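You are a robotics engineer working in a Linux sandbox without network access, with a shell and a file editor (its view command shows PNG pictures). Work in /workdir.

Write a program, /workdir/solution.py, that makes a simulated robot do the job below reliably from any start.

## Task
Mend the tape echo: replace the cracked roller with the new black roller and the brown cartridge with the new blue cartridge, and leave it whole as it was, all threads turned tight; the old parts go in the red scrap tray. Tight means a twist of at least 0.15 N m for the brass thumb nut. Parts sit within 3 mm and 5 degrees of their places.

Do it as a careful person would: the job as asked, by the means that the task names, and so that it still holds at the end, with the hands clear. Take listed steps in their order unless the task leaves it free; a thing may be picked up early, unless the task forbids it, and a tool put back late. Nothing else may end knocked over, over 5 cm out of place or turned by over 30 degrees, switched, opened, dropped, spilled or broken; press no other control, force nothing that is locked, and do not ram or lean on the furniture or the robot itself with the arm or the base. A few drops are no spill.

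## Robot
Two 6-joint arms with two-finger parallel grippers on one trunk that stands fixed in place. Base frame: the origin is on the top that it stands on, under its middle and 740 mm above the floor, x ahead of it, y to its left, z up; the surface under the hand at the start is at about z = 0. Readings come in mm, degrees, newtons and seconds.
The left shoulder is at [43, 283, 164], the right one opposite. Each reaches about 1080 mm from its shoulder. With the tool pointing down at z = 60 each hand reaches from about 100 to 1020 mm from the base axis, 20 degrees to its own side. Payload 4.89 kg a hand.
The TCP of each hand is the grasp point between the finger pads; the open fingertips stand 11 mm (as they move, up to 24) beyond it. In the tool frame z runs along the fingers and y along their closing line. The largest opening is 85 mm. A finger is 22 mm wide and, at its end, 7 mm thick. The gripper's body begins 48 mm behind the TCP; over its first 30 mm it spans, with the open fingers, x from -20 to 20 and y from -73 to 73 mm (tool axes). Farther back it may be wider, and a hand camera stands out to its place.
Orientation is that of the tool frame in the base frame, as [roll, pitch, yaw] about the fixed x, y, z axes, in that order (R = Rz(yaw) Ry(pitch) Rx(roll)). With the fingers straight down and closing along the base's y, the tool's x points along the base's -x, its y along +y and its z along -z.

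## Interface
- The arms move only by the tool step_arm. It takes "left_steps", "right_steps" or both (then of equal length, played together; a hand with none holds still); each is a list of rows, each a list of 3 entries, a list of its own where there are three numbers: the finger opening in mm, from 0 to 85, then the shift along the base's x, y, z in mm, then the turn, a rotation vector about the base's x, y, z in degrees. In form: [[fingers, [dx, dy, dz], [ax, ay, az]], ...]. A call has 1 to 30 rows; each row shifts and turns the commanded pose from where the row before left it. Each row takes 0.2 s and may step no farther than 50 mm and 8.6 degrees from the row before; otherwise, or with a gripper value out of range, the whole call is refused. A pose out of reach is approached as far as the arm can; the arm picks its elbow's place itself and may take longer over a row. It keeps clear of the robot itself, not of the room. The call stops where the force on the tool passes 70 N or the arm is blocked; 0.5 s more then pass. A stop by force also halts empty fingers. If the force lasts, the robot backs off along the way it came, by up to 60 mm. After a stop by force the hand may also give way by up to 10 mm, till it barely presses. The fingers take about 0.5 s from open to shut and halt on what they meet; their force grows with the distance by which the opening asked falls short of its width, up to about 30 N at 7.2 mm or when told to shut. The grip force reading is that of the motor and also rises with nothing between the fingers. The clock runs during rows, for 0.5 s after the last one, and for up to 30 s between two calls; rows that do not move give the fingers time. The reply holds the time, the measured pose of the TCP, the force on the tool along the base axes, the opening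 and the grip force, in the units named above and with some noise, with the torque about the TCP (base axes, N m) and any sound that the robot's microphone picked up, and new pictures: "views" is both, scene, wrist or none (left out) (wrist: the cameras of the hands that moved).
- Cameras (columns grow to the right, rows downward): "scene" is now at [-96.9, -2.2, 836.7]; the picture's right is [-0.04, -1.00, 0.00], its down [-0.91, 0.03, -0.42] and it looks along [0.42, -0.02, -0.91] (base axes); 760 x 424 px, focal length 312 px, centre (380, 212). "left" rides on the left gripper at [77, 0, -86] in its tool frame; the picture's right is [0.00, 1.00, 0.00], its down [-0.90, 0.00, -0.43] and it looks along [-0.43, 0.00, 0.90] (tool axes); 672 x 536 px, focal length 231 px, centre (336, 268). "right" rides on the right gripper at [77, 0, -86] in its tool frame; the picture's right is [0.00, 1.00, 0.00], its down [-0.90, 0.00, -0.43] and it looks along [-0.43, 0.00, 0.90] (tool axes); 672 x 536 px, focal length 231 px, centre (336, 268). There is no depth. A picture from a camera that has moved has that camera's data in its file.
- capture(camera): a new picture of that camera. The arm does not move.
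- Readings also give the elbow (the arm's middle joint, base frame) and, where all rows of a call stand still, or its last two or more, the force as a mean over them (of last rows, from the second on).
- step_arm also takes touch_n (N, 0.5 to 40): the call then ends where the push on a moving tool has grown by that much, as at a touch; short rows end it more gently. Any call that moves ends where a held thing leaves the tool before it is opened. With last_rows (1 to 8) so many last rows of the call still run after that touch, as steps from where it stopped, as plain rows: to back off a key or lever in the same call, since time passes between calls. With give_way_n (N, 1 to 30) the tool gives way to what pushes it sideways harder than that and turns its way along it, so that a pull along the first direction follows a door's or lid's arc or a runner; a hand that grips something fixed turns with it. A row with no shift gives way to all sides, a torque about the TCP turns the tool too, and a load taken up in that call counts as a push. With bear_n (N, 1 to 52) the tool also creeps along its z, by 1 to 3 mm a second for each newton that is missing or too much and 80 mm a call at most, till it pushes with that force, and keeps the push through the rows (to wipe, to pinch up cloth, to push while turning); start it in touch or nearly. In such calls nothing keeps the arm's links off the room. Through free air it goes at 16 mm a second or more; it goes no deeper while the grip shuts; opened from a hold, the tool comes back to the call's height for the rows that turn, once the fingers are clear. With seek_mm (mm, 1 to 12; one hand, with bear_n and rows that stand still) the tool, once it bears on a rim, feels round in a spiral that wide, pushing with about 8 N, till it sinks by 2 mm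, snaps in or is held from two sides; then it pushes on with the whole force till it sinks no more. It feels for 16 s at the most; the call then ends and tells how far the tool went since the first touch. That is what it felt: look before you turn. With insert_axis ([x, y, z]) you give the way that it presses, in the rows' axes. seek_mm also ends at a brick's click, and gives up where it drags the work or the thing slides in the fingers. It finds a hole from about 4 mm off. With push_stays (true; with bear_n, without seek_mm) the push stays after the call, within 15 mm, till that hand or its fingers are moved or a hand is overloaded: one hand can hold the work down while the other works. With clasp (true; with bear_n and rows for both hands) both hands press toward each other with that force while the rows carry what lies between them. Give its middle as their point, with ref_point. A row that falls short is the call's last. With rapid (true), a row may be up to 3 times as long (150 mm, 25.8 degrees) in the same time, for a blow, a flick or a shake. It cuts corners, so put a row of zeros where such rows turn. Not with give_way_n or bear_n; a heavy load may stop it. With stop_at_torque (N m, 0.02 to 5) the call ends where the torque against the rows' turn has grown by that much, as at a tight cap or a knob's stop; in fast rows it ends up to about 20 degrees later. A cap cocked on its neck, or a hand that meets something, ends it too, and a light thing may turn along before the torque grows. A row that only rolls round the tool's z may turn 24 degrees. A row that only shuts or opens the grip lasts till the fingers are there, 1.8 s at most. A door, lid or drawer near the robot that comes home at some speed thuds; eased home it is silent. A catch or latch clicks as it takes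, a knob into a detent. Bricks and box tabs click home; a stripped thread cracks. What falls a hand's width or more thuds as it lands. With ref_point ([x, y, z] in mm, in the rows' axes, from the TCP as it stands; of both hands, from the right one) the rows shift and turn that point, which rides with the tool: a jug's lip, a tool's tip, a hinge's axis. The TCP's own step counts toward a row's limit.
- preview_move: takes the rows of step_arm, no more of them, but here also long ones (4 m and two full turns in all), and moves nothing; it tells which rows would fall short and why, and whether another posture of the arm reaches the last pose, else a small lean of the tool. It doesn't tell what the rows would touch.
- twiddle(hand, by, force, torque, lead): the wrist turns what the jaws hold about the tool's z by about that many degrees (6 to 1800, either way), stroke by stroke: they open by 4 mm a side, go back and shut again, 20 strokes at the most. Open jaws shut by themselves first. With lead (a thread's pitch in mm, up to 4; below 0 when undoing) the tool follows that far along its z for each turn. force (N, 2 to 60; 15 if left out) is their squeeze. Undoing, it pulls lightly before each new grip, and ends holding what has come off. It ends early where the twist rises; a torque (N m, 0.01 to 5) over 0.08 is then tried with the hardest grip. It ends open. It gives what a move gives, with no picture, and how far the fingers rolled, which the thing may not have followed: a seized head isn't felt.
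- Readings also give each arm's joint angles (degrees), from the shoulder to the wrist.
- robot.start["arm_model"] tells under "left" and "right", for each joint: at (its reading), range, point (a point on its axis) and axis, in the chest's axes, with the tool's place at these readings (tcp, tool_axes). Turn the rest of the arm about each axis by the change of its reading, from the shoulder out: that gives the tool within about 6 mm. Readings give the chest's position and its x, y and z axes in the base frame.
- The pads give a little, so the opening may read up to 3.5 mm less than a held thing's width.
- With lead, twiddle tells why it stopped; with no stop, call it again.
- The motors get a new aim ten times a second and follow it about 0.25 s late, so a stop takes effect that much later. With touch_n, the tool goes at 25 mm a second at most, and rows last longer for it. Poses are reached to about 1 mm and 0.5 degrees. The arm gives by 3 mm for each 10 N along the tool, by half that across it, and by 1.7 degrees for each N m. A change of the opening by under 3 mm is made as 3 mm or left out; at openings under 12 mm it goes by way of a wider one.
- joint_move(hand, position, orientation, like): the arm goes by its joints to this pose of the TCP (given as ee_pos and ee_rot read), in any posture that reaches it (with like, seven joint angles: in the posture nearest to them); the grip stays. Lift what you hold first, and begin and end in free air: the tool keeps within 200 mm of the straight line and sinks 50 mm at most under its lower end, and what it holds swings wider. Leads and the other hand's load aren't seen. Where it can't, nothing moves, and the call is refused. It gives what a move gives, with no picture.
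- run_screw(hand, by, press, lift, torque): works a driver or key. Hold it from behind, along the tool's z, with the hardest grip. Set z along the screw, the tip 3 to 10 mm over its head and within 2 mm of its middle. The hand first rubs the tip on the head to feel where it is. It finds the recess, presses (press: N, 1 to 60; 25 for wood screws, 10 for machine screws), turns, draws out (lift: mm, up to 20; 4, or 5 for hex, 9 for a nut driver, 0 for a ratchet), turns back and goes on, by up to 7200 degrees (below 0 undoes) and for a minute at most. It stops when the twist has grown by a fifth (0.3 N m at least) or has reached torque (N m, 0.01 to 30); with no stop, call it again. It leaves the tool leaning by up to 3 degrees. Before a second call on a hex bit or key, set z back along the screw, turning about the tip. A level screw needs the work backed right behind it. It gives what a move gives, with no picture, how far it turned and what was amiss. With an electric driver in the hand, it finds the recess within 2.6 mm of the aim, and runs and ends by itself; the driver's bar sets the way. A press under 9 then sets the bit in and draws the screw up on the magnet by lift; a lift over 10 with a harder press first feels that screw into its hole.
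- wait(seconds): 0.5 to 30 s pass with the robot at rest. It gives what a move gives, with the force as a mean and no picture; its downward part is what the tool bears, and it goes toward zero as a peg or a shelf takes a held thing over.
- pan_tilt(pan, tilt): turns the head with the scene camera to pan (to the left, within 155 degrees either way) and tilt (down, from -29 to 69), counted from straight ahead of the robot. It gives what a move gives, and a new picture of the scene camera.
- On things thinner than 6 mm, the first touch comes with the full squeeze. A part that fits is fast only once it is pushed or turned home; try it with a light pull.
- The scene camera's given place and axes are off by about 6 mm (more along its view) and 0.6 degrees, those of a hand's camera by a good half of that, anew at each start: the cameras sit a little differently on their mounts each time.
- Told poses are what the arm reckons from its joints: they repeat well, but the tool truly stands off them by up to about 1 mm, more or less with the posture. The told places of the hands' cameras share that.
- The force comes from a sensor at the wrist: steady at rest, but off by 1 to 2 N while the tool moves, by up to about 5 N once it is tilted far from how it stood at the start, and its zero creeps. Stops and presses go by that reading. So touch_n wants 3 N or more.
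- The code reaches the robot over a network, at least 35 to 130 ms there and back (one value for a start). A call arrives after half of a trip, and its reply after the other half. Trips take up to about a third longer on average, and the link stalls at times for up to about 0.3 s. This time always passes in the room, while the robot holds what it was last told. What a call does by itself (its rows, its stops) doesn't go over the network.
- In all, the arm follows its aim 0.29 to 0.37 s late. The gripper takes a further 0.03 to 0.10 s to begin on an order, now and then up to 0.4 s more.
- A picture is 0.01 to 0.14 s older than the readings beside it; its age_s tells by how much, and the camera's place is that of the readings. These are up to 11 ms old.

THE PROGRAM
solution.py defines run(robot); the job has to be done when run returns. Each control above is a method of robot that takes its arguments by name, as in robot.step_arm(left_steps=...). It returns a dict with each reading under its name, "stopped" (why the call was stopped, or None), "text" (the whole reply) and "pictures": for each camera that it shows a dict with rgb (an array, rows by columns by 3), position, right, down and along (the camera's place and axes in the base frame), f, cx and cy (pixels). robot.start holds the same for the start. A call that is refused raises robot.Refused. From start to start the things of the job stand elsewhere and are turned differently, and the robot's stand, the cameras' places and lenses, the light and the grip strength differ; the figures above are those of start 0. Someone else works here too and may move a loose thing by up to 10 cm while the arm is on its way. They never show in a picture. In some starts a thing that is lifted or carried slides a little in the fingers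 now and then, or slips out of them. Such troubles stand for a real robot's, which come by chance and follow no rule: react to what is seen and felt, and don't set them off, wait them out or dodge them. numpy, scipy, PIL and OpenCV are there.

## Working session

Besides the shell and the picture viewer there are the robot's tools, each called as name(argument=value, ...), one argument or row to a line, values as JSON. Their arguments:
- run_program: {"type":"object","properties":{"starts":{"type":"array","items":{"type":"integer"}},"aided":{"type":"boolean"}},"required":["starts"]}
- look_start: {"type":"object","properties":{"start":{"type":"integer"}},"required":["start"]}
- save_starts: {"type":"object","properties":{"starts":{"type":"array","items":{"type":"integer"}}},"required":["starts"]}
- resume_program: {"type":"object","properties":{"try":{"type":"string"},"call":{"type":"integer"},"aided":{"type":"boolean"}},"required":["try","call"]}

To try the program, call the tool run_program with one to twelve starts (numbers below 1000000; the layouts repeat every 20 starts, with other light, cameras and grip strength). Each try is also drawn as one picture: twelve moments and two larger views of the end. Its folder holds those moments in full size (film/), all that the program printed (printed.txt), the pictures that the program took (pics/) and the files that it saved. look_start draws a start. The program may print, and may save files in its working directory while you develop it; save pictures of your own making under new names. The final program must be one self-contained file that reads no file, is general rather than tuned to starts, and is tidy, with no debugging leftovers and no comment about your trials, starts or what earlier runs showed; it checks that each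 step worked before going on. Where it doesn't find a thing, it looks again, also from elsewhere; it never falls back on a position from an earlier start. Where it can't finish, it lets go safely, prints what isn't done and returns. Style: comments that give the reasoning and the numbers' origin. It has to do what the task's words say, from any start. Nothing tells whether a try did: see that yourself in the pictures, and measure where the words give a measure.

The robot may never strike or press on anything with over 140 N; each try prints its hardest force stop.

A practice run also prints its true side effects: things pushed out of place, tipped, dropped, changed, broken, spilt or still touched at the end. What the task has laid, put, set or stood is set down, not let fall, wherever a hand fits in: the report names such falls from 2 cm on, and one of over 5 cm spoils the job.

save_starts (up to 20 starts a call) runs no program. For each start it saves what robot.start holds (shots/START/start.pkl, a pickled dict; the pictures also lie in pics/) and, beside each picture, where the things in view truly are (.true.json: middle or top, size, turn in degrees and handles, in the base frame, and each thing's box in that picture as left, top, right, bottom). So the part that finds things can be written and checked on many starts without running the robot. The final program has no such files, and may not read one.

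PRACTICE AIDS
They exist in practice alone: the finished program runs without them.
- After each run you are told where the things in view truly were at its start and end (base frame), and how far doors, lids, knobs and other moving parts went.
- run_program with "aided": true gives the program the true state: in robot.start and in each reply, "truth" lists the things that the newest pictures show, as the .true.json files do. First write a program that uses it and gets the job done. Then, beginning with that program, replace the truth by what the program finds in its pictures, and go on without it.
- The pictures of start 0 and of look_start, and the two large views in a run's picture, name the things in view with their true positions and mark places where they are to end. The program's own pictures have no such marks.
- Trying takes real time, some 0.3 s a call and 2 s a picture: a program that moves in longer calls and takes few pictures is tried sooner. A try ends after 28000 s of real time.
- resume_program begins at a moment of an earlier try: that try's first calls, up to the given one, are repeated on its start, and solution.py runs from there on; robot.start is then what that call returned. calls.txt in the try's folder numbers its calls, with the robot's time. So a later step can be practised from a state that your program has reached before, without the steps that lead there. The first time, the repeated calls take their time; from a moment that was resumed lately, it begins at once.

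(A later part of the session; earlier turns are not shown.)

run_program(
  starts=[20105,21203,22304,23407,24508,25610,26711,27815,28919,29012,30116,31202],
)

```text
start 20105: the program ran to its end; ended at 1040 s after 634 calls; force stops 0; side effects: none; picture: runs/047_start20105/film.png
truly, at the start (base frame, mm): green tape echo middle [235.0, -68.0, 65.0], turned -98.0 degrees; new black roller middle [444.0, 103.0, 12.0], turned 172.0 degrees; blue cartridge middle [252.0, 256.0, 10.0], turned -20.0 degrees; cream head cover middle [263.0, -71.0, 107.0], turned -98.0 degrees; brass thumb nut middle [275.0, 13.0, 122.0], turned -98.0 degrees; brass thumb nut middle [252.0, -156.0, 122.0], turned -98.0 degrees; scrap tray top [362.0, -306.0, 4.0], turned -92.0 degrees; tape echo leaflet middle [633.0, -68.0, 133.0], turned -91.0 degrees; green t-shirt middle [616.0, -447.0, 34.0], its own corners (two of the hem, then the upper outer ends) [[547.0, -447.0, 2.0], [604.0, -447.0, 1.0], [645.0, -541.0, 1.0], [557.0, -365.0, 5.0]], the middle of its top edge [707.0, -452.0, 2.0], 21% lying open; spares board middle [432.0, 185.0, 4.0], turned -96.0 degrees; red scrap tray middle [362.0, -306.0, 13.0], turned -92.0 degrees; napkin middle [632.0, 312.0, 18.0], its own corners [[656.0, 421.0, 1.0], [612.0, 339.0, 2.0], [596.0, 180.0, 1.0], [684.0, 289.0, 1.0]], 26% lying open
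truly, at the end (base frame, mm): green tape echo middle [235.0, -68.0, 65.0], turned -98.0 degrees; cream head cover middle [263.0, -72.0, 107.0], turned -98.0 degrees; brass thumb nut middle [274.0, 13.0, 122.0], turned -30.0 degrees; brass thumb nut middle [252.0, -156.0, 122.0], turned -32.0 degrees; cracked roller middle [343.0, -268.0, 11.0], turned -75.0 degrees; brown cartridge middle [368.0, -324.0, 14.0], turned -105.0 degrees; scrap tray top [362.0, -306.0, 4.0], turned -92.0 degrees
The tape echo is mended, and the old parts are in the tray.

start 21203: the program ran to its end; ended at 1019 s after 605 calls; force stops 0; side effects: none; picture: runs/047_start21203/film.png
truly, at the start (base frame, mm): green tape echo middle [286.0, 31.0, 65.0], turned -93.0 degrees; new black roller middle [402.0, 259.0, 15.0], turned 96.0 degrees; blue cartridge middle [322.0, 325.0, 18.0], turned -105.0 degrees; cream head cover middle [314.0, 30.0, 107.0], turned -93.0 degrees; brass thumb nut middle [318.0, 115.0, 122.0], turned -93.0 degrees; brass thumb nut middle [310.0, -55.0, 122.0], turned -93.0 degrees; scrap tray top [323.0, -228.0, 4.0], turned -117.0 degrees; tape echo leaflet middle [585.0, 51.0, 133.0], turned -90.0 degrees; green t-shirt middle [566.0, -347.0, 34.0], its own corners (two of the hem, then the upper outer ends) [[497.0, -347.0, 2.0], [554.0, -347.0, 1.0], [594.0, -441.0, 1.0], [507.0, -265.0, 5.0]], the middle of its top edge [657.0, -353.0, 2.0], 21% lying open; napkin middle [582.0, 412.0, 18.0], its own corners [[606.0, 521.0, 1.0], [562.0, 439.0, 2.0], [546.0, 280.0, 1.0], [634.0, 389.0, 1.0]], 26% lying open; red scrap tray middle [323.0, -228.0, 13.0], turned -117.0 degrees
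truly, at the end (base frame, mm): green tape echo middle [286.0, 31.0, 65.0], turned -93.0 degrees; cream head cover middle [313.0, 30.0, 107.0], turned -93.0 degrees; brass thumb nut middle [318.0, 115.0, 122.0], turned -49.0 degrees; brass thumb nut middle [310.0, -55.0, 122.0], turned -32.0 degrees; cracked roller middle [329.0, -187.0, 11.0], turned -59.0 degrees; brown cartridge middle [305.0, -243.0, 14.0], turned -75.0 degrees; scrap tray top [323.0, -228.0, 4.0], turned -117.0 degrees; tape echo leaflet middle [585.0, 51.0, 133.0], turned -90.0 degrees
The tape echo is mended, and the old parts are in the tray.

start 22304: the program ran to its end; ended at 871 s after 552 calls; force stops 0; side effects: none; picture: runs/047_start22304/film.png
truly, at the start (base frame, mm): green tape echo middle [208.0, -31.0, 65.0], turned -79.0 degrees; new black roller middle [331.0, 163.0, 15.0], turned -176.0 degrees; blue cartridge middle [331.0, 314.0, 17.0], turned -102.0 degrees; cream head cover middle [235.0, -26.0, 107.0], turned -79.0 degrees; brass thumb nut middle [219.0, 58.0, 122.0], turned -79.0 degrees; brass thumb nut middle [251.0, -109.0, 122.0], turned -79.0 degrees; scrap tray top [331.0, -275.0, 4.0], turned -90.0 degrees; tape echo leaflet middle [580.0, -20.0, 133.0], turned -90.0 degrees; green t-shirt middle [566.0, -397.0, 34.0], its own corners (two of the hem, then the upper outer ends) [[497.0, -397.0, 2.0], [554.0, -397.0, 1.0], [595.0, -491.0, 1.0], [507.0, -315.0, 5.0]], the middle of its top edge [657.0, -402.0, 2.0], 21% lying open; napkin middle [582.0, 362.0, 18.0], its own corners [[606.0, 471.0, 1.0], [562.0, 389.0, 2.0], [546.0, 230.0, 1.0], [634.0, 339.0, 1.0]], 26% lying open; spares board middle [345.0, 232.0, 4.0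], turned -87.0 degrees
truly, at the end (base frame, mm): green tape echo middle [207.0, -31.0, 65.0], turned -79.0 degrees; new black roller middle [225.0, -66.0, 90.0], turned -176.0 degrees; blue cartridge middle [331.0, 314.0, 17.0], turned -102.0 degrees; cream head cover middle [409.0, 396.0, 27.0], turned -45.0 degrees; red roller cap middle [414.0, -107.0, 6.0], turned -129.0 degrees; brass thumb nut middle [391.0, 60.0, 7.0], turned 52.0 degrees; brass thumb nut middle [407.0, -29.0, 7.0], turned 98.0 degrees; cracked roller middle [296.0, -237.0, 11.0], turned -75.0 degrees; brown cartridge middle [229.0, 6.0, 90.0], turned -79.0 degrees; scrap tray top [331.0, -275.0, 4.0], turned -90.0 degrees
Trying again: stopped in row 5 (left hand): the held thing left the tool; the commanded pose is now the measured one.
Trying again: the red cap has moved.
Trying again: the red cap has moved.
Trying again: the red cap has moved.
Trying again: the red cap has moved.
Trying again: the red cap has moved.
Trying again: the red cap has moved.
Trying again: the red cap has moved.
Trying again: the red cap has moved.
Trying again: the red cap has moved.
Trying again: the red cap has moved.
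Trying again: the red cap has moved.
Stopped: too many setbacks. Not done: click on the red cap; scrap the brown cartridge; fit the blue cartridge; put on the cover; tighten the left thumb nut; tighten the right thumb nut; check on the cracked roller; check on the brown cartridge.

start 23407: the program ran to its end; ended at 895 s after 596 calls; force stops 0; side effects: none; picture: runs/047_start23407/film.png
truly, at the start (base frame, mm): green tape echo middle [266.0, -68.0, 65.0], turned -95.0 degrees; new black roller middle [366.0, 185.0, 15.0], turned -91.0 degrees; blue cartridge middle [422.0, 255.0, 18.0], turned -59.0 degrees; cream head cover middle [294.0, -70.0, 107.0], turned -95.0 degrees; brass thumb nut middle [302.0, 14.0, 122.0], turned -95.0 degrees; brass thumb nut middle [287.0, -155.0, 122.0], turned -95.0 degrees; scrap tray top [400.0, -330.0, 4.0], turned -79.0 degrees; tape echo leaflet middle [630.0, -77.0, 133.0], turned -90.0 degrees; green t-shirt middle [616.0, -447.0, 34.0], its own corners (two of the hem, then the upper outer ends) [[547.0, -447.0, 2.0], [604.0, -447.0, 1.0], [645.0, -541.0, 1.0], [557.0, -365.0, 5.0]], the middle of its top edge [707.0, -452.0, 2.0], 21% lying open; red scrap tray middle [400.0, -330.0, 13.0], turned -79.0 degrees; spares board middle [415.0, 186.0, 4.0], turned -93.0 degrees; napkin middle [632.0, 312.0, 18.0], its own corners [[656.0, 421.0, 1.0], [612.0, 339.0, 2.0], [596.0, 180.0, 1.0], [684.0, 289.0, 1.0]], 26% lying open
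truly, at the end (base frame, mm): green tape echo middle [266.0, -68.0, 65.0], turned -95.0 degrees; cream head cover middle [295.0, -70.0, 107.0], turned -95.0 degrees; brass thumb nut middle [301.0, 14.0, 122.0], turned -51.0 degrees; brass thumb nut middle [287.0, -155.0, 122.0], turned -37.0 degrees; cracked roller middle [385.0, -292.0, 11.0], turned -104.0 degrees; brown cartridge middle [417.0, -347.0, 14.0], turned -75.0 degrees; scrap tray top [400.0, -330.0, 4.0], turned -79.0 degrees
The tape echo is mended, and the old parts are in the tray.

start 24508: the program ran to its end; ended at 951 s after 595 calls; force stops 0; side effects: none; picture: runs/047_start24508/film.png
truly, at the start (base frame, mm): green tape echo middle [225.0, -59.0, 65.0], turned -98.0 degrees; new black roller middle [364.0, 161.0, 15.0], turned 144.0 degrees; blue cartridge middle [443.0, 242.0, 18.0], turned 14.0 degrees; cream head cover middle [252.0, -63.0, 107.0], turned -98.0 degrees; brass thumb nut middle [265.0, 21.0, 122.0], turned -98.0 degrees; brass thumb nut middle [240.0, -147.0, 122.0], turned -98.0 degrees; scrap tray top [400.0, -321.0, 4.0], turned -112.0 degrees; red scrap tray middle [400.0, -321.0, 13.0], turned -112.0 degrees; green t-shirt middle [616.0, -447.0, 34.0], its own corners (two of the hem, then the upper outer ends) [[547.0, -447.0, 2.0], [604.0, -447.0, 1.0], [645.0, -541.0, 1.0], [557.0, -365.0, 5.0]], the middle of its top edge [707.0, -452.0, 2.0], 21% lying open; tape echo leaflet middle [631.0, -75.0, 133.0], turned -92.0 degrees; spares board middle [400.0, 180.0, 4.0], turned -90.0 degrees
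truly, at the end (base frame, mm): green tape echo middle [225.0, -58.0, 65.0], turned -98.0 degrees; cream head cover middle [252.0, -64.0, 107.0], turned -98.0 degrees; brass thumb nut middle [265.0, 21.0, 122.0], turned -36.0 degrees; brass thumb nut middle [240.0, -147.0, 122.0], turned -31.0 degrees; cracked roller middle [392.0, -276.0, 11.0], turned -59.0 degrees; brown cartridge middle [394.0, -340.0, 14.0], turned -90.0 degrees; scrap tray top [400.0, -321.0, 4.0], turned -112.0 degrees
The tape echo is mended, and the old parts are in the tray.

start 25610: the program ran to its end; ended at 946 s after 601 calls; force stops 0; side effects: none; picture: runs/047_start25610/film.png
truly, at the start (base frame, mm): green tape echo middle [178.0, -78.0, 65.0], turned -82.0 degrees; new black roller middle [272.0, 168.0, 15.0], turned 73.0 degrees; blue cartridge middle [312.0, 245.0, 18.0], turned 133.0 degrees; cream head cover middle [206.0, -74.0, 107.0], turned -82.0 degrees; brass thumb nut middle [194.0, 10.0, 122.0], turned -82.0 degrees; brass thumb nut middle [217.0, -158.0, 122.0], turned -82.0 degrees; scrap tray top [326.0, -326.0, 4.0], turned -102.0 degrees; green t-shirt middle [516.0, -447.0, 34.0], its own corners (two of the hem, then the upper outer ends) [[447.0, -447.0, 2.0], [504.0, -447.0, 1.0], [544.0, -541.0, 1.0], [457.0, -365.0, 5.0]], the middle of its top edge [607.0, -453.0, 2.0], 21% lying open; tape echo leaflet middle [530.0, -70.0, 133.0], turned -90.0 degrees
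truly, at the end (base frame, mm): green tape echo middle [178.0, -78.0, 65.0], turned -82.0 degrees; cream head cover middle [206.0, -74.0, 107.0], turned -82.0 degrees; brass thumb nut middle [194.0, 10.0, 122.0], turned 30.0 degrees; brass thumb nut middle [217.0, -158.0, 122.0], turned 24.0 degrees; cracked roller middle [304.0, -284.0, 11.0], turned -74.0 degrees; brown cartridge middle [329.0, -340.0, 14.0], turned -90.0 degrees; scrap tray top [326.0, -326.0, 4.0], turned -102.0 degrees
The tape echo is mended, and the old parts are in the tray.

start 26711: the program ran to its end; ended at 957 s after 624 calls; force stops 0; side effects: none; picture: runs/047_start26711/film.png
truly, at the start (base frame, mm): green tape echo middle [178.0, 37.0, 65.0], turned -78.0 degrees; new black roller middle [355.0, 310.0, 15.0], turned -171.0 degrees; blue cartridge middle [260.0, 340.0, 18.0], turned 73.0 degrees; cream head cover middle [205.0, 43.0, 107.0], turned -78.0 degrees; brass thumb nut middle [188.0, 126.0, 122.0], turned -78.0 degrees; brass thumb nut middle [223.0, -40.0, 122.0], turned -78.0 degrees; scrap tray top [294.0, -219.0, 4.0], turned -96.0 degrees; napkin middle [532.0, 412.0, 18.0], its own corners [[556.0, 521.0, 1.0], [512.0, 439.0, 2.0], [496.0, 280.0, 1.0], [584.0, 389.0, 1.0]], 26% lying open; tape echo leaflet middle [530.0, 0.0, 133.0], turned -88.0 degrees; green t-shirt middle [516.0, -347.0, 34.0], its own corners (two of the hem, then the upper outer ends) [[447.0, -347.0, 2.0], [504.0, -347.0, 1.0], [544.0, -441.0, 1.0], [457.0, -265.0, 5.0]], the middle of its top edge [607.0, -353.0, 2.0], 21% lying open
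truly, at the end (base frame, mm): green tape echo middle [178.0, 37.0, 65.0], turned -78.0 degrees; cream head cover middle [205.0, 43.0, 107.0], turned -78.0 degrees; brass thumb nut middle [187.0, 126.0, 122.0], turned 29.0 degrees; brass thumb nut middle [223.0, -40.0, 122.0], turned 72.0 degrees; cracked roller middle [279.0, -180.0, 11.0], turned -75.0 degrees; brown cartridge middle [288.0, -244.0, 14.0], turned -90.0 degrees; scrap tray top [294.0, -219.0, 4.0], turned -96.0 degrees; tape echo leaflet middle [530.0, 0.0, 133.0], turned -88.0 degrees
The tape echo is mended, and the old parts are in the tray.

start 27815: the program ran to its end; ended at 967 s after 605 calls; force stops 0; side effects: none; picture: runs/047_start27815/film.png
truly, at the start (base frame, mm): green tape echo middle [235.0, -26.0, 65.0], turned -101.0 degrees; new black roller middle [368.0, 160.0, 15.0], turned -45.0 degrees; blue cartridge middle [344.0, 253.0, 18.0], turned -54.0 degrees; cream head cover middle [262.0, -31.0, 107.0], turned -101.0 degrees; brass thumb nut middle [278.0, 52.0, 122.0], turned -101.0 degrees; brass thumb nut middle [247.0, -115.0, 122.0], turned -101.0 degrees; scrap tray top [347.0, -279.0, 4.0], turned -103.0 degrees; tape echo leaflet middle [580.0, -20.0, 133.0], turned -90.0 degrees; green t-shirt middle [566.0, -397.0, 34.0], its own corners (two of the hem, then the upper outer ends) [[497.0, -397.0, 2.0], [554.0, -397.0, 1.0], [594.0, -491.0, 1.0], [507.0, -315.0, 5.0]], the middle of its top edge [657.0, -403.0, 2.0], 21% lying open; spares board middle [377.0, 226.0, 4.0], turned -91.0 degrees; napkin middle [582.0, 362.0, 18.0], its own corners [[606.0, 471.0, 1.0], [562.0, 389.0, 2.0], [546.0, 230.0, 1.0], [634.0, 339.0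, 1.0]], 26% lying open
truly, at the end (base frame, mm): green tape echo middle [235.0, -26.0, 65.0], turned -101.0 degrees; cream head cover middle [262.0, -32.0, 107.0], turned -100.0 degrees; brass thumb nut middle [278.0, 52.0, 122.0], turned -44.0 degrees; brass thumb nut middle [246.0, -115.0, 122.0], turned -39.0 degrees; cracked roller middle [321.0, -236.0, 11.0], turned -89.0 degrees; brown cartridge middle [336.0, -300.0, 14.0], turned -90.0 degrees; scrap tray top [347.0, -279.0, 4.0], turned -103.0 degrees
The tape echo is mended, and the old parts are in the tray.

start 28919: the program ran to its end; ended at 1119 s after 671 calls; force stops 0; side effects: none; picture: runs/047_start28919/film.png
truly, at the start (base frame, mm): green tape echo middle [242.0, -67.0, 65.0], turned -91.0 degrees; new black roller middle [418.0, 112.0, 15.0], turned -5.0 degrees; blue cartridge middle [388.0, 223.0, 18.0], turned 86.0 degrees; cream head cover middle [270.0, -67.0, 107.0], turned -91.0 degrees; brass thumb nut middle [272.0, 18.0, 122.0], turned -91.0 degrees; brass thumb nut middle [269.0, -152.0, 122.0], turned -91.0 degrees; scrap tray top [392.0, -314.0, 4.0], turned -81.0 degrees; tape echo leaflet middle [630.0, -70.0, 133.0], turned -90.0 degrees; spares board middle [413.0, 178.0, 4.0], turned -77.0 degrees; green t-shirt middle [616.0, -447.0, 34.0], its own corners (two of the hem, then the upper outer ends) [[547.0, -447.0, 2.0], [604.0, -447.0, 1.0], [645.0, -541.0, 1.0], [557.0, -365.0, 5.0]], the middle of its top edge [707.0, -452.0, 2.0], 21% lying open; napkin middle [632.0, 312.0, 18.0], its own corners [[656.0, 421.0, 1.0], [612.0, 339.0, 2.0], [596.0, 180.0, 1.0], [684.0, 289.0, 1.0]], 26% lying open; red scrap tray middle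 [392.0, -314.0, 13.0], turned -81.0 degrees
truly, at the end (base frame, mm): green tape echo middle [242.0, -66.0, 65.0], turned -91.0 degrees; cream head cover middle [270.0, -67.0, 107.0], turned -91.0 degrees; brass thumb nut middle [271.0, 18.0, 122.0], turned -50.0 degrees; brass thumb nut middle [269.0, -152.0, 122.0], turned -46.0 degrees; cracked roller middle [352.0, -284.0, 11.0], turned -75.0 degrees; brown cartridge middle [385.0, -332.0, 14.0], turned -90.0 degrees; scrap tray top [392.0, -314.0, 4.0], turned -81.0 degrees
The tape echo is mended, and the old parts are in the tray.

start 29012: the program ran to its end; ended at 618 s after 429 calls; force stops 0; side effects: none; picture: runs/047_start29012/film.png
truly, at the start (base frame, mm): green tape echo middle [189.0, 35.0, 65.0], turned -77.0 degrees; new black roller middle [216.0, 283.0, 15.0], turned 73.0 degrees; blue cartridge middle [243.0, 352.0, 16.0], turned 75.0 degrees; cream head cover middle [216.0, 42.0, 107.0], turned -77.0 degrees; brass thumb nut middle [197.0, 125.0, 122.0], turned -77.0 degrees; brass thumb nut middle [235.0, -41.0, 122.0], turned -77.0 degrees; scrap tray top [226.0, -229.0, 4.0], turned -108.0 degrees; tape echo leaflet middle [430.0, 30.0, 133.0], turned -90.0 degrees; green t-shirt middle [416.0, -347.0, 34.0], its own corners (two of the hem, then the upper outer ends) [[347.0, -347.0, 2.0], [404.0, -347.0, 1.0], [444.0, -441.0, 1.0], [357.0, -265.0, 5.0]], the middle of its top edge [507.0, -353.0, 2.0], 21% lying open; napkin middle [432.0, 412.0, 18.0], its own corners [[456.0, 521.0, 1.0], [412.0, 439.0, 2.0], [396.0, 280.0, 1.0], [484.0, 389.0, 1.0]], 26% lying open
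truly, at the end (base frame, mm): green tape echo middle [189.0, 35.0, 65.0], turned -77.0 degrees; new black roller middle [185.0, 668.0, 7.0], turned 87.0 degrees; blue cartridge middle [243.0, 352.0, 16.0], turned 75.0 degrees; cream head cover middle [328.0, 604.0, 27.0], turned -30.0 degrees; red roller cap middle [289.0, 259.0, 6.0], turned -90.0 degrees; brass thumb nut middle [328.0, 405.0, 7.0], turned -23.0 degrees; brass thumb nut middle [344.0, 484.0, 7.0], turned 95.0 degrees; cracked roller middle [224.0, -188.0, 11.0], turned -89.0 degrees; brown cartridge middle [209.0, 73.0, 90.0], turned -77.0 degrees; scrap tray top [226.0, -229.0, 4.0], turned -108.0 degrees; tape echo leaflet middle [430.0, 30.0, 133.0], turned -90.0 degrees
Trying again: the new roller has moved.
Trying again: the new roller has moved.
Trying again: the new roller has moved.
Trying again: the new roller has moved.
Trying again: the new roller has moved.
Trying again: the new roller has moved.
Trying again: the new roller has moved.
Trying again: the new roller has moved.
Trying again: the new roller has moved.
Trying again: the new roller has moved.
Stopped: too many setbacks. Not done: fit the new roller; click on the red cap; scrap the brown cartridge; fit the blue cartridge; put on the cover; tighten the left thumb nut; tighten the right thumb nut; check on the cracked roller; check on the brown cartridge.

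start 30116: the program ran to its end; ended at 1206 s after 681 calls; force stops 0; side effects: none; picture: runs/047_start30116/film.png
truly, at the start (base frame, mm): green tape echo middle [183.0, 46.0, 65.0], turned -87.0 degrees; new black roller middle [194.0, 260.0, 15.0], turned -3.0 degrees; blue cartridge middle [214.0, 355.0, 18.0], turned -16.0 degrees; cream head cover middle [211.0, 47.0, 107.0], turned -87.0 degrees; brass thumb nut middle [207.0, 132.0, 122.0], turned -87.0 degrees; brass thumb nut middle [215.0, -38.0, 122.0], turned -87.0 degrees; scrap tray top [222.0, -210.0, 4.0], turned -101.0 degrees; tape echo leaflet middle [435.0, 0.0, 133.0], turned -89.0 degrees; napkin middle [432.0, 412.0, 18.0], its own corners [[456.0, 521.0, 1.0], [412.0, 439.0, 2.0], [396.0, 280.0, 1.0], [484.0, 389.0, 1.0]], 26% lying open; green t-shirt middle [416.0, -347.0, 34.0], its own corners (two of the hem, then the upper outer ends) [[347.0, -347.0, 2.0], [404.0, -347.0, 1.0], [445.0, -441.0, 1.0], [357.0, -265.0, 5.0]], the middle of its top edge [507.0, -352.0, 2.0], 21% lying open; red scrap tray middle [222.0, -210.0, 13.0], turned -101.0 degrees
truly, at the end (base frame, mm): green tape echo middle [183.0, 46.0, 65.0], turned -87.0 degrees; cream head cover middle [211.0, 46.0, 107.0], turned -88.0 degrees; brass thumb nut middle [207.0, 132.0, 122.0], turned -46.0 degrees; brass thumb nut middle [215.0, -38.0, 122.0], turned -33.0 degrees; cracked roller middle [217.0, -173.0, 11.0], turned -89.0 degrees; brown cartridge middle [216.0, -227.0, 14.0], turned -60.0 degrees; scrap tray top [222.0, -210.0, 4.0], turned -101.0 degrees; tape echo leaflet middle [435.0, 0.0, 133.0], turned -89.0 degrees
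The tape echo is mended, and the old parts are in the tray.

start 31202: the program ran to its end; ended at 1198 s after 734 calls; force stops 0; side effects: none; picture: runs/047_start31202/film.png
truly, at the start (base frame, mm): green tape echo middle [253.0, 31.0, 65.0], turned -100.0 degrees; new black roller middle [367.0, 203.0, 13.0], turned 81.0 degrees; blue cartridge middle [453.0, 232.0, 18.0], turned -48.0 degrees; cream head cover middle [281.0, 27.0, 107.0], turned -100.0 degrees; brass thumb nut middle [295.0, 111.0, 122.0], turned -100.0 degrees; brass thumb nut middle [266.0, -57.0, 122.0], turned -100.0 degrees; scrap tray top [435.0, -223.0, 4.0], turned -95.0 degrees; tape echo leaflet middle [631.0, 32.0, 133.0], turned -90.0 degrees; spares board middle [403.0, 280.0, 4.0], turned -93.0 degrees; napkin middle [632.0, 412.0, 18.0], its own corners [[656.0, 521.0, 1.0], [612.0, 439.0, 2.0], [596.0, 280.0, 1.0], [684.0, 389.0, 1.0]], 26% lying open; green t-shirt middle [616.0, -347.0, 34.0], its own corners (two of the hem, then the upper outer ends) [[547.0, -347.0, 2.0], [604.0, -347.0, 1.0], [644.0, -441.0, 1.0], [557.0, -265.0, 5.0]], the middle of its top edge [707.0, -353.0, 2.0], 21% lying open; red scrap tray middle [435.0, -223.0, 13.0], turned -95.0 degrees
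truly, at the end (base frame, mm): green tape echo middle [252.0, 32.0, 65.0], turned -99.0 degrees; cream head cover middle [280.0, 26.0, 107.0], turned -99.0 degrees; brass thumb nut middle [294.0, 111.0, 122.0], turned -31.0 degrees; brass thumb nut middle [266.0, -57.0, 122.0], turned 49.0 degrees; cracked roller middle [417.0, -179.0, 11.0], turned -135.0 degrees; brown cartridge middle [432.0, -244.0, 14.0], turned -90.0 degrees; scrap tray top [435.0, -223.0, 4.0], turned -95.0 degrees
Trying again: stopped in row 10 (left hand): the held thing left the tool; the commanded pose is now the measured one.
The tape echo is mended, and the old parts are in the tray.
```

```bash
cd /workdir; ls; ls runs | tail -15; cat runs/047_start22304/printed.txt; echo ------; cat runs/047_start29012/printed.txt; cat seq.py; cat raw.py
```

```text
M0.npy
__pycache__
build.sh
chk.py
deck.py
dr.py
drop.py
dv.py
e1.py
e10.py
e11.py
e12.py
e13.py
e2.py
e3.py
e4.py
e5.py
e6.py
e7.py
e8.py
e9.py
ed.py
fe.py
fe2.py
id2.py
id3.py
id4.py
id5.py
idtest.py
lg.sh
lib0.py
mk.sh
mont.py
ortho.py
pics
rank.py
raw.py
runs
sb.sh
seq.py
seq2.py
shots
solution.py
src
start0
t1.py
t2.py
t3.py
t4.py
t5.py
t6.py
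t7.py
t8.py
t9.py
v
why.py
wk.py
046_start7446
046_start8509
046_start9612
047_start20105
047_start21203
047_start22304
047_start23407
047_start24508
047_start25610
047_start26711
047_start27815
047_start28919
047_start29012
047_start30116
047_start31202
Trying again: stopped in row 5 (left hand): the held thing left the tool; the commanded pose is now the measured one.
Trying again: the red cap has moved.
Trying again: the red cap has moved.
Trying again: the red cap has moved.
Trying again: the red cap has moved.
Trying again: the red cap has moved.
Trying again: the red cap has moved.
Trying again: the red cap has moved.
Trying again: the red cap has moved.
Trying again: the red cap has moved.
Trying again: the red cap has moved.
Trying again: the red cap has moved.
Stopped: too many setbacks. Not done: click on the red cap; scrap the brown cartridge; fit the blue cartridge; put on the cover; tighten the left thumb nut; tighten the right thumb nut; check on the cracked roller; check on the brown cartridge.
------
Trying again: the new roller has moved.
Trying again: the new roller has moved.
Trying again: the new roller has moved.
Trying again: the new roller has moved.
Trying again: the new roller has moved.
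Trying again: the new roller has moved.
Trying again: the new roller has moved.
Trying again: the new roller has moved.
Trying again: the new roller has moved.
Trying again: the new roller has moved.
Stopped: too many setbacks. Not done: fit the new roller; click on the red cap; scrap the brown cartridge; fit the blue cartridge; put on the cover; tighten the left thumb nut; tighten the right thumb nut; check on the cracked roller; check on the brown cartridge.
"""seq.py run from to: thumbnails of the pictures numbered from..to"""
import sys,glob,os,cv2,numpy as np
from dv import sheet,label
ims=[]
for a in sys.argv[1:]:
    run,lo,hi=a.split(':')
    for f in sorted(glob.glob('/workdir/runs/%s/pics/*_left.png'%run),key=lambda f:int(os.path.basename(f).split('_')[0])):
        n=int(os.path.basename(f).split('_')[0])
        if int(lo)<=n<=int(hi): ims.append(label(cv2.resize(cv2.imread(f)[::-1,::-1][130:,90:580],(270,224),interpolation=cv2.INTER_AREA),'%s %d'%(run[9:],n)))
sheet(ims,7)
"""views from an unaided try's pictures"""
from dv import *
import json
class Raw:
    def __init__(s,run):
        s.f={int(os.path.basename(f).split('_')[0]):f for f in glob.glob('/workdir/runs/%s/pics/*_left.png'%run)}; s.ns=sorted(s.f)[1:]; s.mount=np.eye(4)
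        b=s.b=Bench(); V=[s.view(n) for n in s.ns[:3]]; b.read_wood(V); b.find_leaflet(V); b.find_echo(V)
        s.found,b.echo,s.mount=b.fit_echo_and_mount([s.view(n) for n in s.ns[3:9]])
        V=[s.view(n) for n in s.ns[:3]]; b.find_tray(V); b.find_board(V); b.map_table(V); b.clutter[:]=0
    def view(s,n):
        f=s.f[n]; return View(dict(json.load(open(f[:-3]+'json')),rgb=cv2.imread(f)[...,::-1]),s.mount)
```

```bash
cd /workdir; cat src/n_hand.py
```

```text
# ---------------------------------------------------------------------------------------------
# The working hand: getting about, finding a part, taking it and setting it down
# ---------------------------------------------------------------------------------------------

class Hand:
    HOVER = 40  # mm back along the tool from where it grips
    OVER = 30  # mm above where it sets a part down
    # Places from which the hand's camera sees all that the arm can reach: from high up, and nearer.
    HIGH = (430, 400, 500, 0), (430, 120, 500, 0), (350, -100, 490, -50)
    LOW = (400, 560, 300, 30), (450, 330, 300, 0), (280, 200, 300, 0), (420, 0, 300, 0), (220, -120, 300, -90), (
        380, -260, 300, -45)

    def __init__(self, robot):
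        self.arm, self.idle, self.bench = Arm(robot, 'left'), Arm(robot, 'right'), Bench()
        self.held = None  # the part between the fingers
        self.hold = np.eye(4)  # its pose in the tool frame
        self.apparent_hold = None  # the same as one picture gave it, with that picture's bias
        self.misses = []  # tool poses at which a grasp has failed in this step

    # ----- getting about

    def bulk(self, opening=None):
        """Points all over the hand and what it holds, in the tool frame."""
        points = hull_points(hand_shape(self.arm.read('width') if opening is None else opening), 11)
        return np.vstack([points, carry(self.hold, self.held.kind.points)]) if self.held else points

    def ceiling(self):
        """A map of the height that is safe to pass at.

        A load goes low, so that it would not fall far; the empty hand keeps well clear. Both pass
        over what someone may have moved by up to 100 mm: a part (21 mm high), or the parked cover.
        """
        heights, cover = cv2.dilate(self.bench.heights(self.held), disc(18)), self.bench.cover
        if cover is not self.held and cover.pose is not None and cover.pose[2, 3] < DECK:
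            heights = np.maximum(heights, cv2.dilate(height_map([(cover.pose, COVER.shape)]), disc(100)) - 5)
        return np.maximum(heights, 20) + (12 if self.held else 22)

    @staticmethod
    def rise_needed(tool, bulk, ceiling):
        points = carry(tool, bulk)
        return (ceiling[cell_of(points)] - points[:, 2]).max()

    def cleared(self, tool):
        return raised(tool, max(0, self.rise_needed(tool, self.bulk(85), self.ceiling())))

    def route(self, goal, opening=None):
        """Poses that take the tool up, over all that is in the way, and down to the goal."""
        start, ceiling = self.arm.aim, self.ceiling() + (0 if self.held else 8)
        bulk = np.vstack([self.bulk(), self.bulk(opening)])
        berth = 340 if self.held is self.bench.cover else 260
        poses = np.array([start] + self.arm.line(start, goal, 10, 4, berth))
        if self.held:
            poses[:, 2, 3] = min(start[2, 3], goal[2, 3])
        lowest = poses[:, 2, 3] + [max(0, self.rise_needed(pose, bulk, ceiling)) for pose in poses]
        lowest[0] = max(lowest[0], start[2, 3])
        # Ramps in place of steps, as the arm lags and would cut corners.
        steps = [untwist(inv(a) @ b)[3:] for a, b in zip(poses, poses[1:])]
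        along = np.r_[0, np.cumsum(norm(np.diff(poses[:, :2, 3], axis=0), axis=1) + norm(steps, axis=1))]
        poses[:, 2, 3] = (lowest - 1.5 * abs(along - along[:, None])).max(1)
        pace = 28 if self.held else 45
        path = self.arm.line(start, poses[0], pace) + [poses[0]] if poses[0, 2, 3] > start[2, 3] + 1 else [poses[0]]
        for pose, following in zip(poses[1:], poses[2:]):
            step = untwist(inv(path[-1]) @ following)
            if norm(step[:3]) > pace or norm(step[3:]) > 8.3:
                path.append(pose)
        path += [poses[-1]] * 2
        if abs(poses[-1, 2, 3] - goal[2, 3]) > 0.1:
            path += self.arm.line(poses[-1], goal, pace) + [goal]
        return path

    def travel(self, goal, opening=None):
        """Go to the goal. The fingers change their opening only once they have risen clear."""
        path = self.route(goal, opening)
        if not self.arm.can_follow(path):
            raise OutOfReach('the arm cannot get there')
        rising = sum(norm(pose[:2, 3] - path[0][:2, 3]) < 0.5 for pose in path[:len(path) // 2])
        later = self.arm.grip if opening is None else opening
        self.arm.follow(path, [self.arm.grip] * rising + [later] * (len(path) - rising))

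    def can_get_to(self, tool, by_way_of, opening=None):
        path = self.route(by_way_of, opening)
        return self.arm.can_follow(path) and self.arm.can_follow(path + [tool])

    def has_room(self, tool, openings, part, margin):
        """Whether the hand and the arm fit in at this pose, with the part itself left out.

        Above the fingers the hand's shape is known less well, so there the margin is 7 mm wider.
        A margin below 0 lets the fingers brush things, cloth included.
        """
        local = hand_points(*np.round(openings))
        points, solids = carry(tool, local), self.bench.solids(part)
        tips, body = local[:, 2] > 5, local[:, 2] < -30
        if points[:, 2].min() < min(abs(margin), 0.8):
            return False
        if (self.bench.clutter[cell_of(points)] > points[:, 2] + (25 if margin > 0 else 70)).any():
            return False
        for group, least in ((tips, margin), (body, margin + 7), (~tips & ~body, margin)):
            if clearance(points[group], solids) < least:
                return False
        joints = self.arm.posture(tool)
        if joints is None:
            return False
        links, heights = self.arm.link_points(joints), cv2.dilate(self.bench.heights(part), disc(Arm.LINK_RADIUS))
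        return (links[:, 2] - heights[cell_of(links)]).min() > Arm.LINK_RADIUS

    def feel(self, goal, force=5., expected=0., pace=4.):
        """Go straight to the goal, or as far as a touch. Returns the distance that was left.

        The force reading is noisy in motion, so a touch that comes earlier than expected mm from
        the goal counts only if it comes again at the same place.
        """
        way, left = unit(goal[:3, 3] - self.arm.aim[:3, 3]), np.inf
        for _ in range(4):
            stopped = self.arm.run(self.arm.line(self.arm.aim, goal, pace), touch_n=force)
            if stopped and 'force on the tool changed' not in stopped:
                raise Setback(stopped)
            before, left = left, (goal[:3, 3] - self.arm.pose[:3, 3]) @ way
            if not stopped or left < expected or before - left < 0.7:
                break
        return left

    # ----- finding a part

    def look(self):
        if self.held:
            self.held.pose = self.arm.pose @ self.hold
        return self.arm.look()

    def look_from(self, tool):
        """A picture from this pose, as a list that is empty if the arm cannot get there."""
        if self.arm.posture(tool) is None:
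            return []
        try:
            self.travel(tool, None if self.held else 85)
        except OutOfReach:
            return []
        return [self.look()]

    def close_views(self, point, spread, height, count, part=None, shunned=()):
        """Pictures of what lies within spread of a point, from near by and from different sides.

        If there is a choice, the camera keeps away from the shunned places.
        """
        ceiling, bulk, options = self.ceiling(), self.bulk(None if self.held else 85), []
        ring = point + circle(ORIGIN, spread, ANY, 8)[:, :3]
        now = lean_and_yaw(self.arm.aim)[1]
        for yaw, ahead, aside in itertools.product(range(-180, 180, 30), (0, 70), (0, -60, 60)):
            tool = standing(point, yaw) @ shift(ahead, aside, height + ahead / 2) @ DOWN
            tool = raised(tool, max(0, self.rise_needed(tool, bulk, ceiling)))
            eye = carry(tool, CAMERA)
            unseen = hidden(ring, eye, self.bench.solids(part) + [(tool, hand_shape(85))]).mean()
            cost = norm(eye - point) + 300 * unseen + 0.15 * abs(wrap(yaw - now)) + 0.2 * abs(yaw) + 0.3 * abs(aside)
            options.append((cost + 80 * any(norm(eye - place) < 70 for place in shunned), eye, tool))
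        views = []
        for _, eye, tool in sorted(options, key=lambda option: option[0]):
            if len(views) < count and all(norm(eye - view.eye) > 70 for view in views):
                views += self.look_from(tool)
        return views

    def inspect(self, part, guess):
        """Look closely for a part round the guess. Returns whether its pose is now known.

        A find that is doubtful, or far from the middle of the pictures, has to stand a second look.
        Glare moves with the camera, so the poorer picture is then taken from elsewhere.
        """
        kind, shunned = part.kind, []
        for again in range(3):
            height = (90 if kind is COVER else 65) + 12 * (again % 2)
            views = self.close_views(guess[:3, 3], kind.width / 2, height, 2, part, shunned)
            if len(views) < 2:
                return False
            likeness, pose = self.bench.identify(views, part, guess)
            note('inspect', part.name, likeness, pose)
            if likeness < FAINT:
                return False
            off = norm(pose[:3, 3] - guess[:3, 3])
            if (likeness > CERTAIN and off < 30) or (likeness > LIKELY and again and off < 3):
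                part.pose = pose
                if pose[2, 3] > DECK:
                    self.check_echo(views, part)
                return True
            if off < 30:
                shunned.append(min(views, key=lambda view: support([view], kind.edges, pose)).eye)
            guess = pose
        return False

    def check_echo(self, views, measured):
        """The echo may slide a little when it is worked on; seated parts go with it, save one just measured."""
        bench = self.bench
        slack = [3, 3, 0.01, 0.01, 0.01, 1]
        echo, found = fit(views, deck_edges, bench.echo, slack, (8, 6, 4, 3, 2, 1.5), bench.loose())
        note('echo', 'echo', found, echo, untwist(inv(bench.echo) @ echo))
        if found > 0.5:
            for part in bench.parts:
                if part is not measured and part.pose is not None and bench.offset(part)[0] < 4:
                    part.pose = echo @ inv(bench.echo) @ part.pose
            bench.echo = echo

    def overview(self, places):
        """Pictures from these places (x, y, z, yaw), each raised as far as is needed."""
        tools = [self.cleared(standing(place[:3], place[3]) @ DOWN) for place in places]
        return [view for tool in tools for view in self.look_from(tool)]

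    def search(self, part, views, near):
        return any(self.inspect(part, shift(*point)) for point in self.bench.suspects(views, part, near[:3, 3])[:7])

    def locate(self, part):
        """Find a part: where it was last, else wherever its paint shows from higher up."""
        last = part.pose
        if last is not None and self.inspect(part, last):
            return
        for places in (self.HIGH, self.LOW):
            if self.search(part, self.overview(places), self.bench.echo if last is None else last):
                return
        raise Lost(f'the {part.name} is not to be seen')

    def confirm(self, part):
        """Refine a part's place from one more picture. Returns False if it should show there and does not."""
        view = self.look()
        if view.sees(carry(part.pose, part.kind.points), self.bench.solids(part)).mean() < 0.5:
            return True
        likeness, pose = self.bench.refit([view], part, part.pose, [2, 2, 0.05, 0.1, 0.1, 2], (3, 2, 1.5))
        note('confirm', part.name, likeness, pose)
        if likeness > 0.5:
            part.pose = pose
        return likeness > 0.4

    # ----- taking a part

    def missed_twice(self, tool):
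        """Whether two grasps much like this one have failed; the jaws are the same either way round."""
        return 1 < sum(norm((miss - tool)[:3, 3]) < 12 and angle(miss[:3, 2], tool[:3, 2]) < 12
                       and abs(wrap(angle(miss[:3, 1], tool[:3, 1]), 180)) < 25 for miss in self.misses)

    def grip_at(self, part, grip, width, margin=0.8):
        """This grip with its width and the opening on the way there, if the hand can get to it; else None."""
        tool = part.pose @ grip
        hover = tool @ shift(z=-self.HOVER)
        for opening in () if self.missed_twice(tool) else (width + 14, width + 9):
            if self.has_room(tool, (width, opening), part, margin):
                fits = self.has_room(hover, (opening,), part, margin + 2) and self.can_get_to(tool, hover, opening)
                return (grip, width, opening) if fits else None
        return None

    def working_grip(self, part):
        """A grip from straight above on a part that stands upright, or None."""
        if tilt(part.pose) > 5:
            return None
        kind, yaw = part.kind, heading(part.pose)
        wanted = heading(self.bench.echo) - yaw if kind.is_round else 0 if abs(yaw) < 90 else 180
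        spins = sorted(range(-180, 180, 15 if kind.is_round else 180), key=abs)
        for spin, shallower in itertools.product(spins, (0, 1, 2)):
            found = self.grip_at(part, kind.grip(wanted + spin, depth=kind.depth - shallower), kind.width)
            if found:
                return found
        return None

    @staticmethod
    def righting_grips(part):
        """Grips, with their widths, that bring a part nearer to upright when it is set down; the best first.

        The hand may lean by 50 degrees to take and by 30 to set down, so a part on its side needs
        one such move and one that lies upside down needs two. Where room is short, the pads take
        it off their middle or less deep, but always past its own middle, or it would squirt out.
        """
        kind, options = part.kind, []
        spins = range(0, 360, 15 if kind.is_round or kind is COVER else 90)
        for spin, pitch in itertools.product(spins, range(-180, 180, 10)):
            tool = part.pose @ kind.grip(spin, pitch)
            lean, askew = angle(tool[:3, 2], -Z), abs(90 - angle(tool[:3, 1], Z))
            if lean < 52:
                cost = lean + askew + abs(pitch) + 3 * max(0, abs(pitch) - 30) + 0.05 * abs(lean_and_yaw(tool)[1])
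                options.append((cost, spin, pitch))
        ways = [(cost + 10 * (kind.depth - depth) + 100 * abs(side) / kind.width, spin, pitch, depth, side)
                for cost, spin, pitch in sorted(options)[:240]
                for depth in np.linspace(kind.depth, 1.5, 3) for side in kind.sides]
        return [(kind.grip(*way), kind.span(way[0])) for _, *way in sorted(ways)]

    @staticmethod
    def freeing_grips(part):
        """Pinches from all sides, the narrowest first, to get a part away from what it has rolled against."""
        ways = []
        for yaw, lean in itertools.product(range(-180, 180, 15), range(-45, 46, 15)):
            frame = inv(part.pose) @ standing(part.pose[:3, 3], yaw) @ turn(Y, lean)
            across = carry(inv(frame), part.kind.points)[:, 1]
            width = np.ptp(across)
            for depth, side in itertools.product((4, 2), part.kind.sides if width < 70 else ()):
                grip = frame @ shift(side, across.min() + width / 2, fingertip(width) - depth) @ DOWN
                ways.append((width + abs(side) - depth + 0.1 * abs(lean) + 0.01 * abs(yaw), grip, width))
        return [way[1:] for way in sorted(ways, key=lambda way: way[0])]

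    def moving_grip(self, part):
        """A grip by which a part that lies badly can be moved, or None."""
        for margin, grips in itertools.product((0.8, -1.5), (self.righting_grips(part), self.freeing_grips(part))):
            for grip, width in grips:
                found = self.grip_at(part, grip, width, margin)
                if found:
                    return found
        return None

    def grasp(self, part, grip, width, opening):
        """Close the fingers on a part, looking at it twice more on the way."""
        self.travel(part.pose @ grip @ shift(z=-self.HOVER), opening)
        if not self.confirm(part):
            raise Setback(f'the {part.name} has moved')
        self.misses.append(part.pose @ grip)
        self.arm.go(part.pose @ grip @ shift(z=-self.HOVER + 8))
        short = self.feel(part.pose @ grip, 6, 2)
        if short > 3.5:
            raise Setback(f'the fingers met something above the {part.name}')
        if short > 0.9:
            self.arm.go(self.arm.pose @ shift(z=-1.5))
        self.confirm(part)
        self.close_on(part, width)
        self.misses.pop()

    def pinch(self, part, width):
        if not -4.5 < self.arm.fingers(0) - width < 3.5:
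            self.arm.fingers(min(85, width + 14))
            raise Setback(f'the fingers missed the {part.name}')

    def close_on(self, part, width):
        """Take hold. The pads centre the part and square it up; its frame is spun to face the hand."""
        self.pinch(part, width)
        hold = inv(self.arm.pose) @ part.pose
        spin = heading(inv(hold) @ inv(DOWN)) if tilt(part.pose) < 60 else 0
        hold = hold @ turn(Z, spin if part.kind.is_round else 180 * round(spin / 180))
        hold[1, 3] = 0
        self.held, self.hold = part, hold
        self.apparent_hold = self.see_hold(self.look(), hold)

    def is_holding(self):
        return self.held is not None and self.arm.grip == 0 and self.arm.read('width') > 5

    def draw(self, distance, force=25.):
        """Lift the held part slowly along its own axis, off whatever it sits on or in."""
        axis = (self.arm.aim @ self.hold)[:3, 2] if tilt(self.arm.aim @ self.hold) < 5 else Z
        if self.feel(shift(*distance * axis) @ self.arm.aim, force) > 4:
            raise Setback(f'the {self.held.name} is stuck')

    def see_hold(self, view, hold):
        """How the held part looks to sit, or None.

        It can slide along the pads and swivel between them, though the cap's blunt outline does not
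        show a swivel. The cover can also spin on its round knob.
        """
        kind, tool, results = self.held.kind, self.arm.pose, []
        swivel = 0.5 if kind is CAP else 8
        slack = [1.5, 0.5, 3, 0.5, swivel, 3 if kind is COVER else 0.3]
        moves = [np.eye(4), shift(z=3), shift(z=7), turn(Y, -1.5 * swivel), turn(Y, 1.5 * swivel)]
        for move in moves + [turn(Z, spin) for spin in (-3, 3, -6, 6, -10, 10) if kind is COVER]:
            guess = tool @ shift(*hold[:3, 3]) @ move @ shift(*-hold[:3, 3]) @ hold
            results.append(fit([view], kind.edges, guess, slack, (4, 3, 2, 2, 1.5, 1.5), self.bench.solids(self.held)))
        pose, found = max(results, key=lambda result: result[1] + 0.05 * (result is results[0]))
        note('hold', self.held.name, found, pose, untwist(inv(tool @ self.hold) @ pose))
        return inv(tool) @ pose if found > 0.4 else None

    def check_hold(self, view):
        """Correct the hold if it has clearly changed since the grasp.

        One picture is good to about 1 mm across its line of sight, and tells little along it.
        """
        before = self.hold if self.apparent_hold is None else self.apparent_hold
        now = self.see_hold(view, before)
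        if now is not None:
            slide = norm(np.cross((now - before)[:3, 3], unit(CAMERA)))
            swivel = np.radians(norm(untwist(inv(before) @ now)[3:])) * self.held.kind.shape[:, 1, 0].max()
            if max(slide, swivel) > 1.1:
                self.hold, self.apparent_hold = now @ inv(before) @ self.hold, now

    # ----- setting a part down

    def landing(self, empty, level, margin):
        """The tool's pose that sets the held part down near by, on empty cells with a margin round it."""
        part, here = self.held, self.arm.pose @ self.hold
        room = cv2.distanceTransform(empty.astype(np.uint8), cv2.DIST_L2, 5) * CELL
        lean = -untwist(tipped((DOWN @ self.hold)[:3, 2]))[4]  # toward upright, with the fingers kept level
        attitude = turn(Y, np.clip(lean, -30, 30)) @ DOWN
        attitude = shift(*-(attitude @ self.hold)[:3, 3] * (1, 1, 0)) @ attitude
        attitude = raised(attitude, level - carry(attitude, self.bulk())[:, 2].min())
        footprint = np.unique(np.round(carry(attitude @ self.hold, part.kind.points) * (1, 1, 0) / CELL), axis=0) * CELL
        width, now = round(float(self.arm.read('width'))), lean_and_yaw(self.arm.aim)[1]
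        places = CELLS[::2, ::2][room[::2, ::2] > margin + part.kind.width / 2]
        options = []
        for yaw in range(-180, 180, 15):
            free = room[cell_of(places[:, None] + carry(turn(Z, yaw), footprint))].min(1)
            cost = norm((places - here[:3, 3])[:, :2], axis=1) + 0.4 * abs(wrap(yaw - now)) + 0.4 * abs(yaw)
            cost -= 3 * np.minimum(free, 2 * margin)
            options += [(c, yaw, tuple(place)) for c, place in zip(cost[free > margin], places[free > margin])]
        for _, yaw, place in sorted(options)[:3000:3]:
            tool = standing(place, yaw) @ attitude
            if (clearance(carry(tool, hand_points(width, width + 14)), self.bench.loose(part)) > 4
                    and self.has_room(raised(tool, 5), (width + 16,), part, 3)
                    and self.can_get_to(tool, raised(tool, self.OVER))):
                return tool
        return None

    def lower(self, tool):
        """Lower the held part till it is felt to stand. Returns by how much that came too early."""
        self.travel(raised(tool, self.OVER))
        self.arm.go(raised(tool, 16))
        return self.feel(raised(tool, -6), 4, 9) - 6

    def let_go(self):
        part = self.held
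        part.pose = self.arm.pose @ self.hold
        self.held = None
        self.arm.fingers(min(85, round(float(self.arm.read('width'))) + 12))
        self.arm.go(self.arm.aim @ shift(z=-self.HOVER), pace=15)

    def parking_place(self, shunned):
        """The tool's pose that sets the held part on the bare table, with room for the fingers round it.

        It goes neither close to an arm's base, nor so far out that the arm could not rise over it.
        If there is space, it also keeps the hand's half width from the echo's sides.
        """
        bench, radius = self.bench, self.arm.radius(CELLS)
        heights = bench.heights(self.held)
        empty = bench.bare & (heights == 0) & (CELLS[..., 0] > 130) & ~shunned
        empty &= (radius > 225) & (radius < 790) & (norm(CELLS - self.arm.base * (1, -1, 1), axis=2) > 225)
        for margin, berth in ((14, 0), (6, 0)) if self.held.kind is COVER else ((28, 40), (28, 0), (16, 0)):
            tool = self.landing(empty & (cv2.dilate(heights, disc(berth)) < DECK - 5), 0, margin)
            if tool is not None:
                return tool
        raise Setback(f'there is no room for the {self.held.name}')

    def park(self):
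        """Set the held part down on the table.

        An early touch means that something unseen lies there; if it comes elsewhere too, the part
        has only slid down in the fingers.
        """
        shunned = np.zeros(CELLS.shape[:2], bool)
        for allowed in (4.5, 12, 12):
            tool = self.parking_place(shunned)
            if self.lower(tool) < allowed:
                return self.let_go()
            shunned |= norm((CELLS - (tool @ self.hold)[:3, 3])[..., :2], axis=2) < 40
            self.draw(10)
        raise Setback(f'something is in the way of the {self.held.name}')

    def take(self, part):
        """Get a part that has just been located into the working grip; if it lies badly, move it first."""
        for _ in range(5):
            grip = self.working_grip(part)
            if grip:
                return self.grasp(part, *grip)
            grip = self.moving_grip(part)
            if not grip:
                self.misses.clear()
                raise Setback(f'the fingers cannot get at the {part.name}')
            self.grasp(part, *grip)
            self.draw(15)
            self.park()
            self.locate(part)
        raise Setback(f'the {part.name} does not stay upright')
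```

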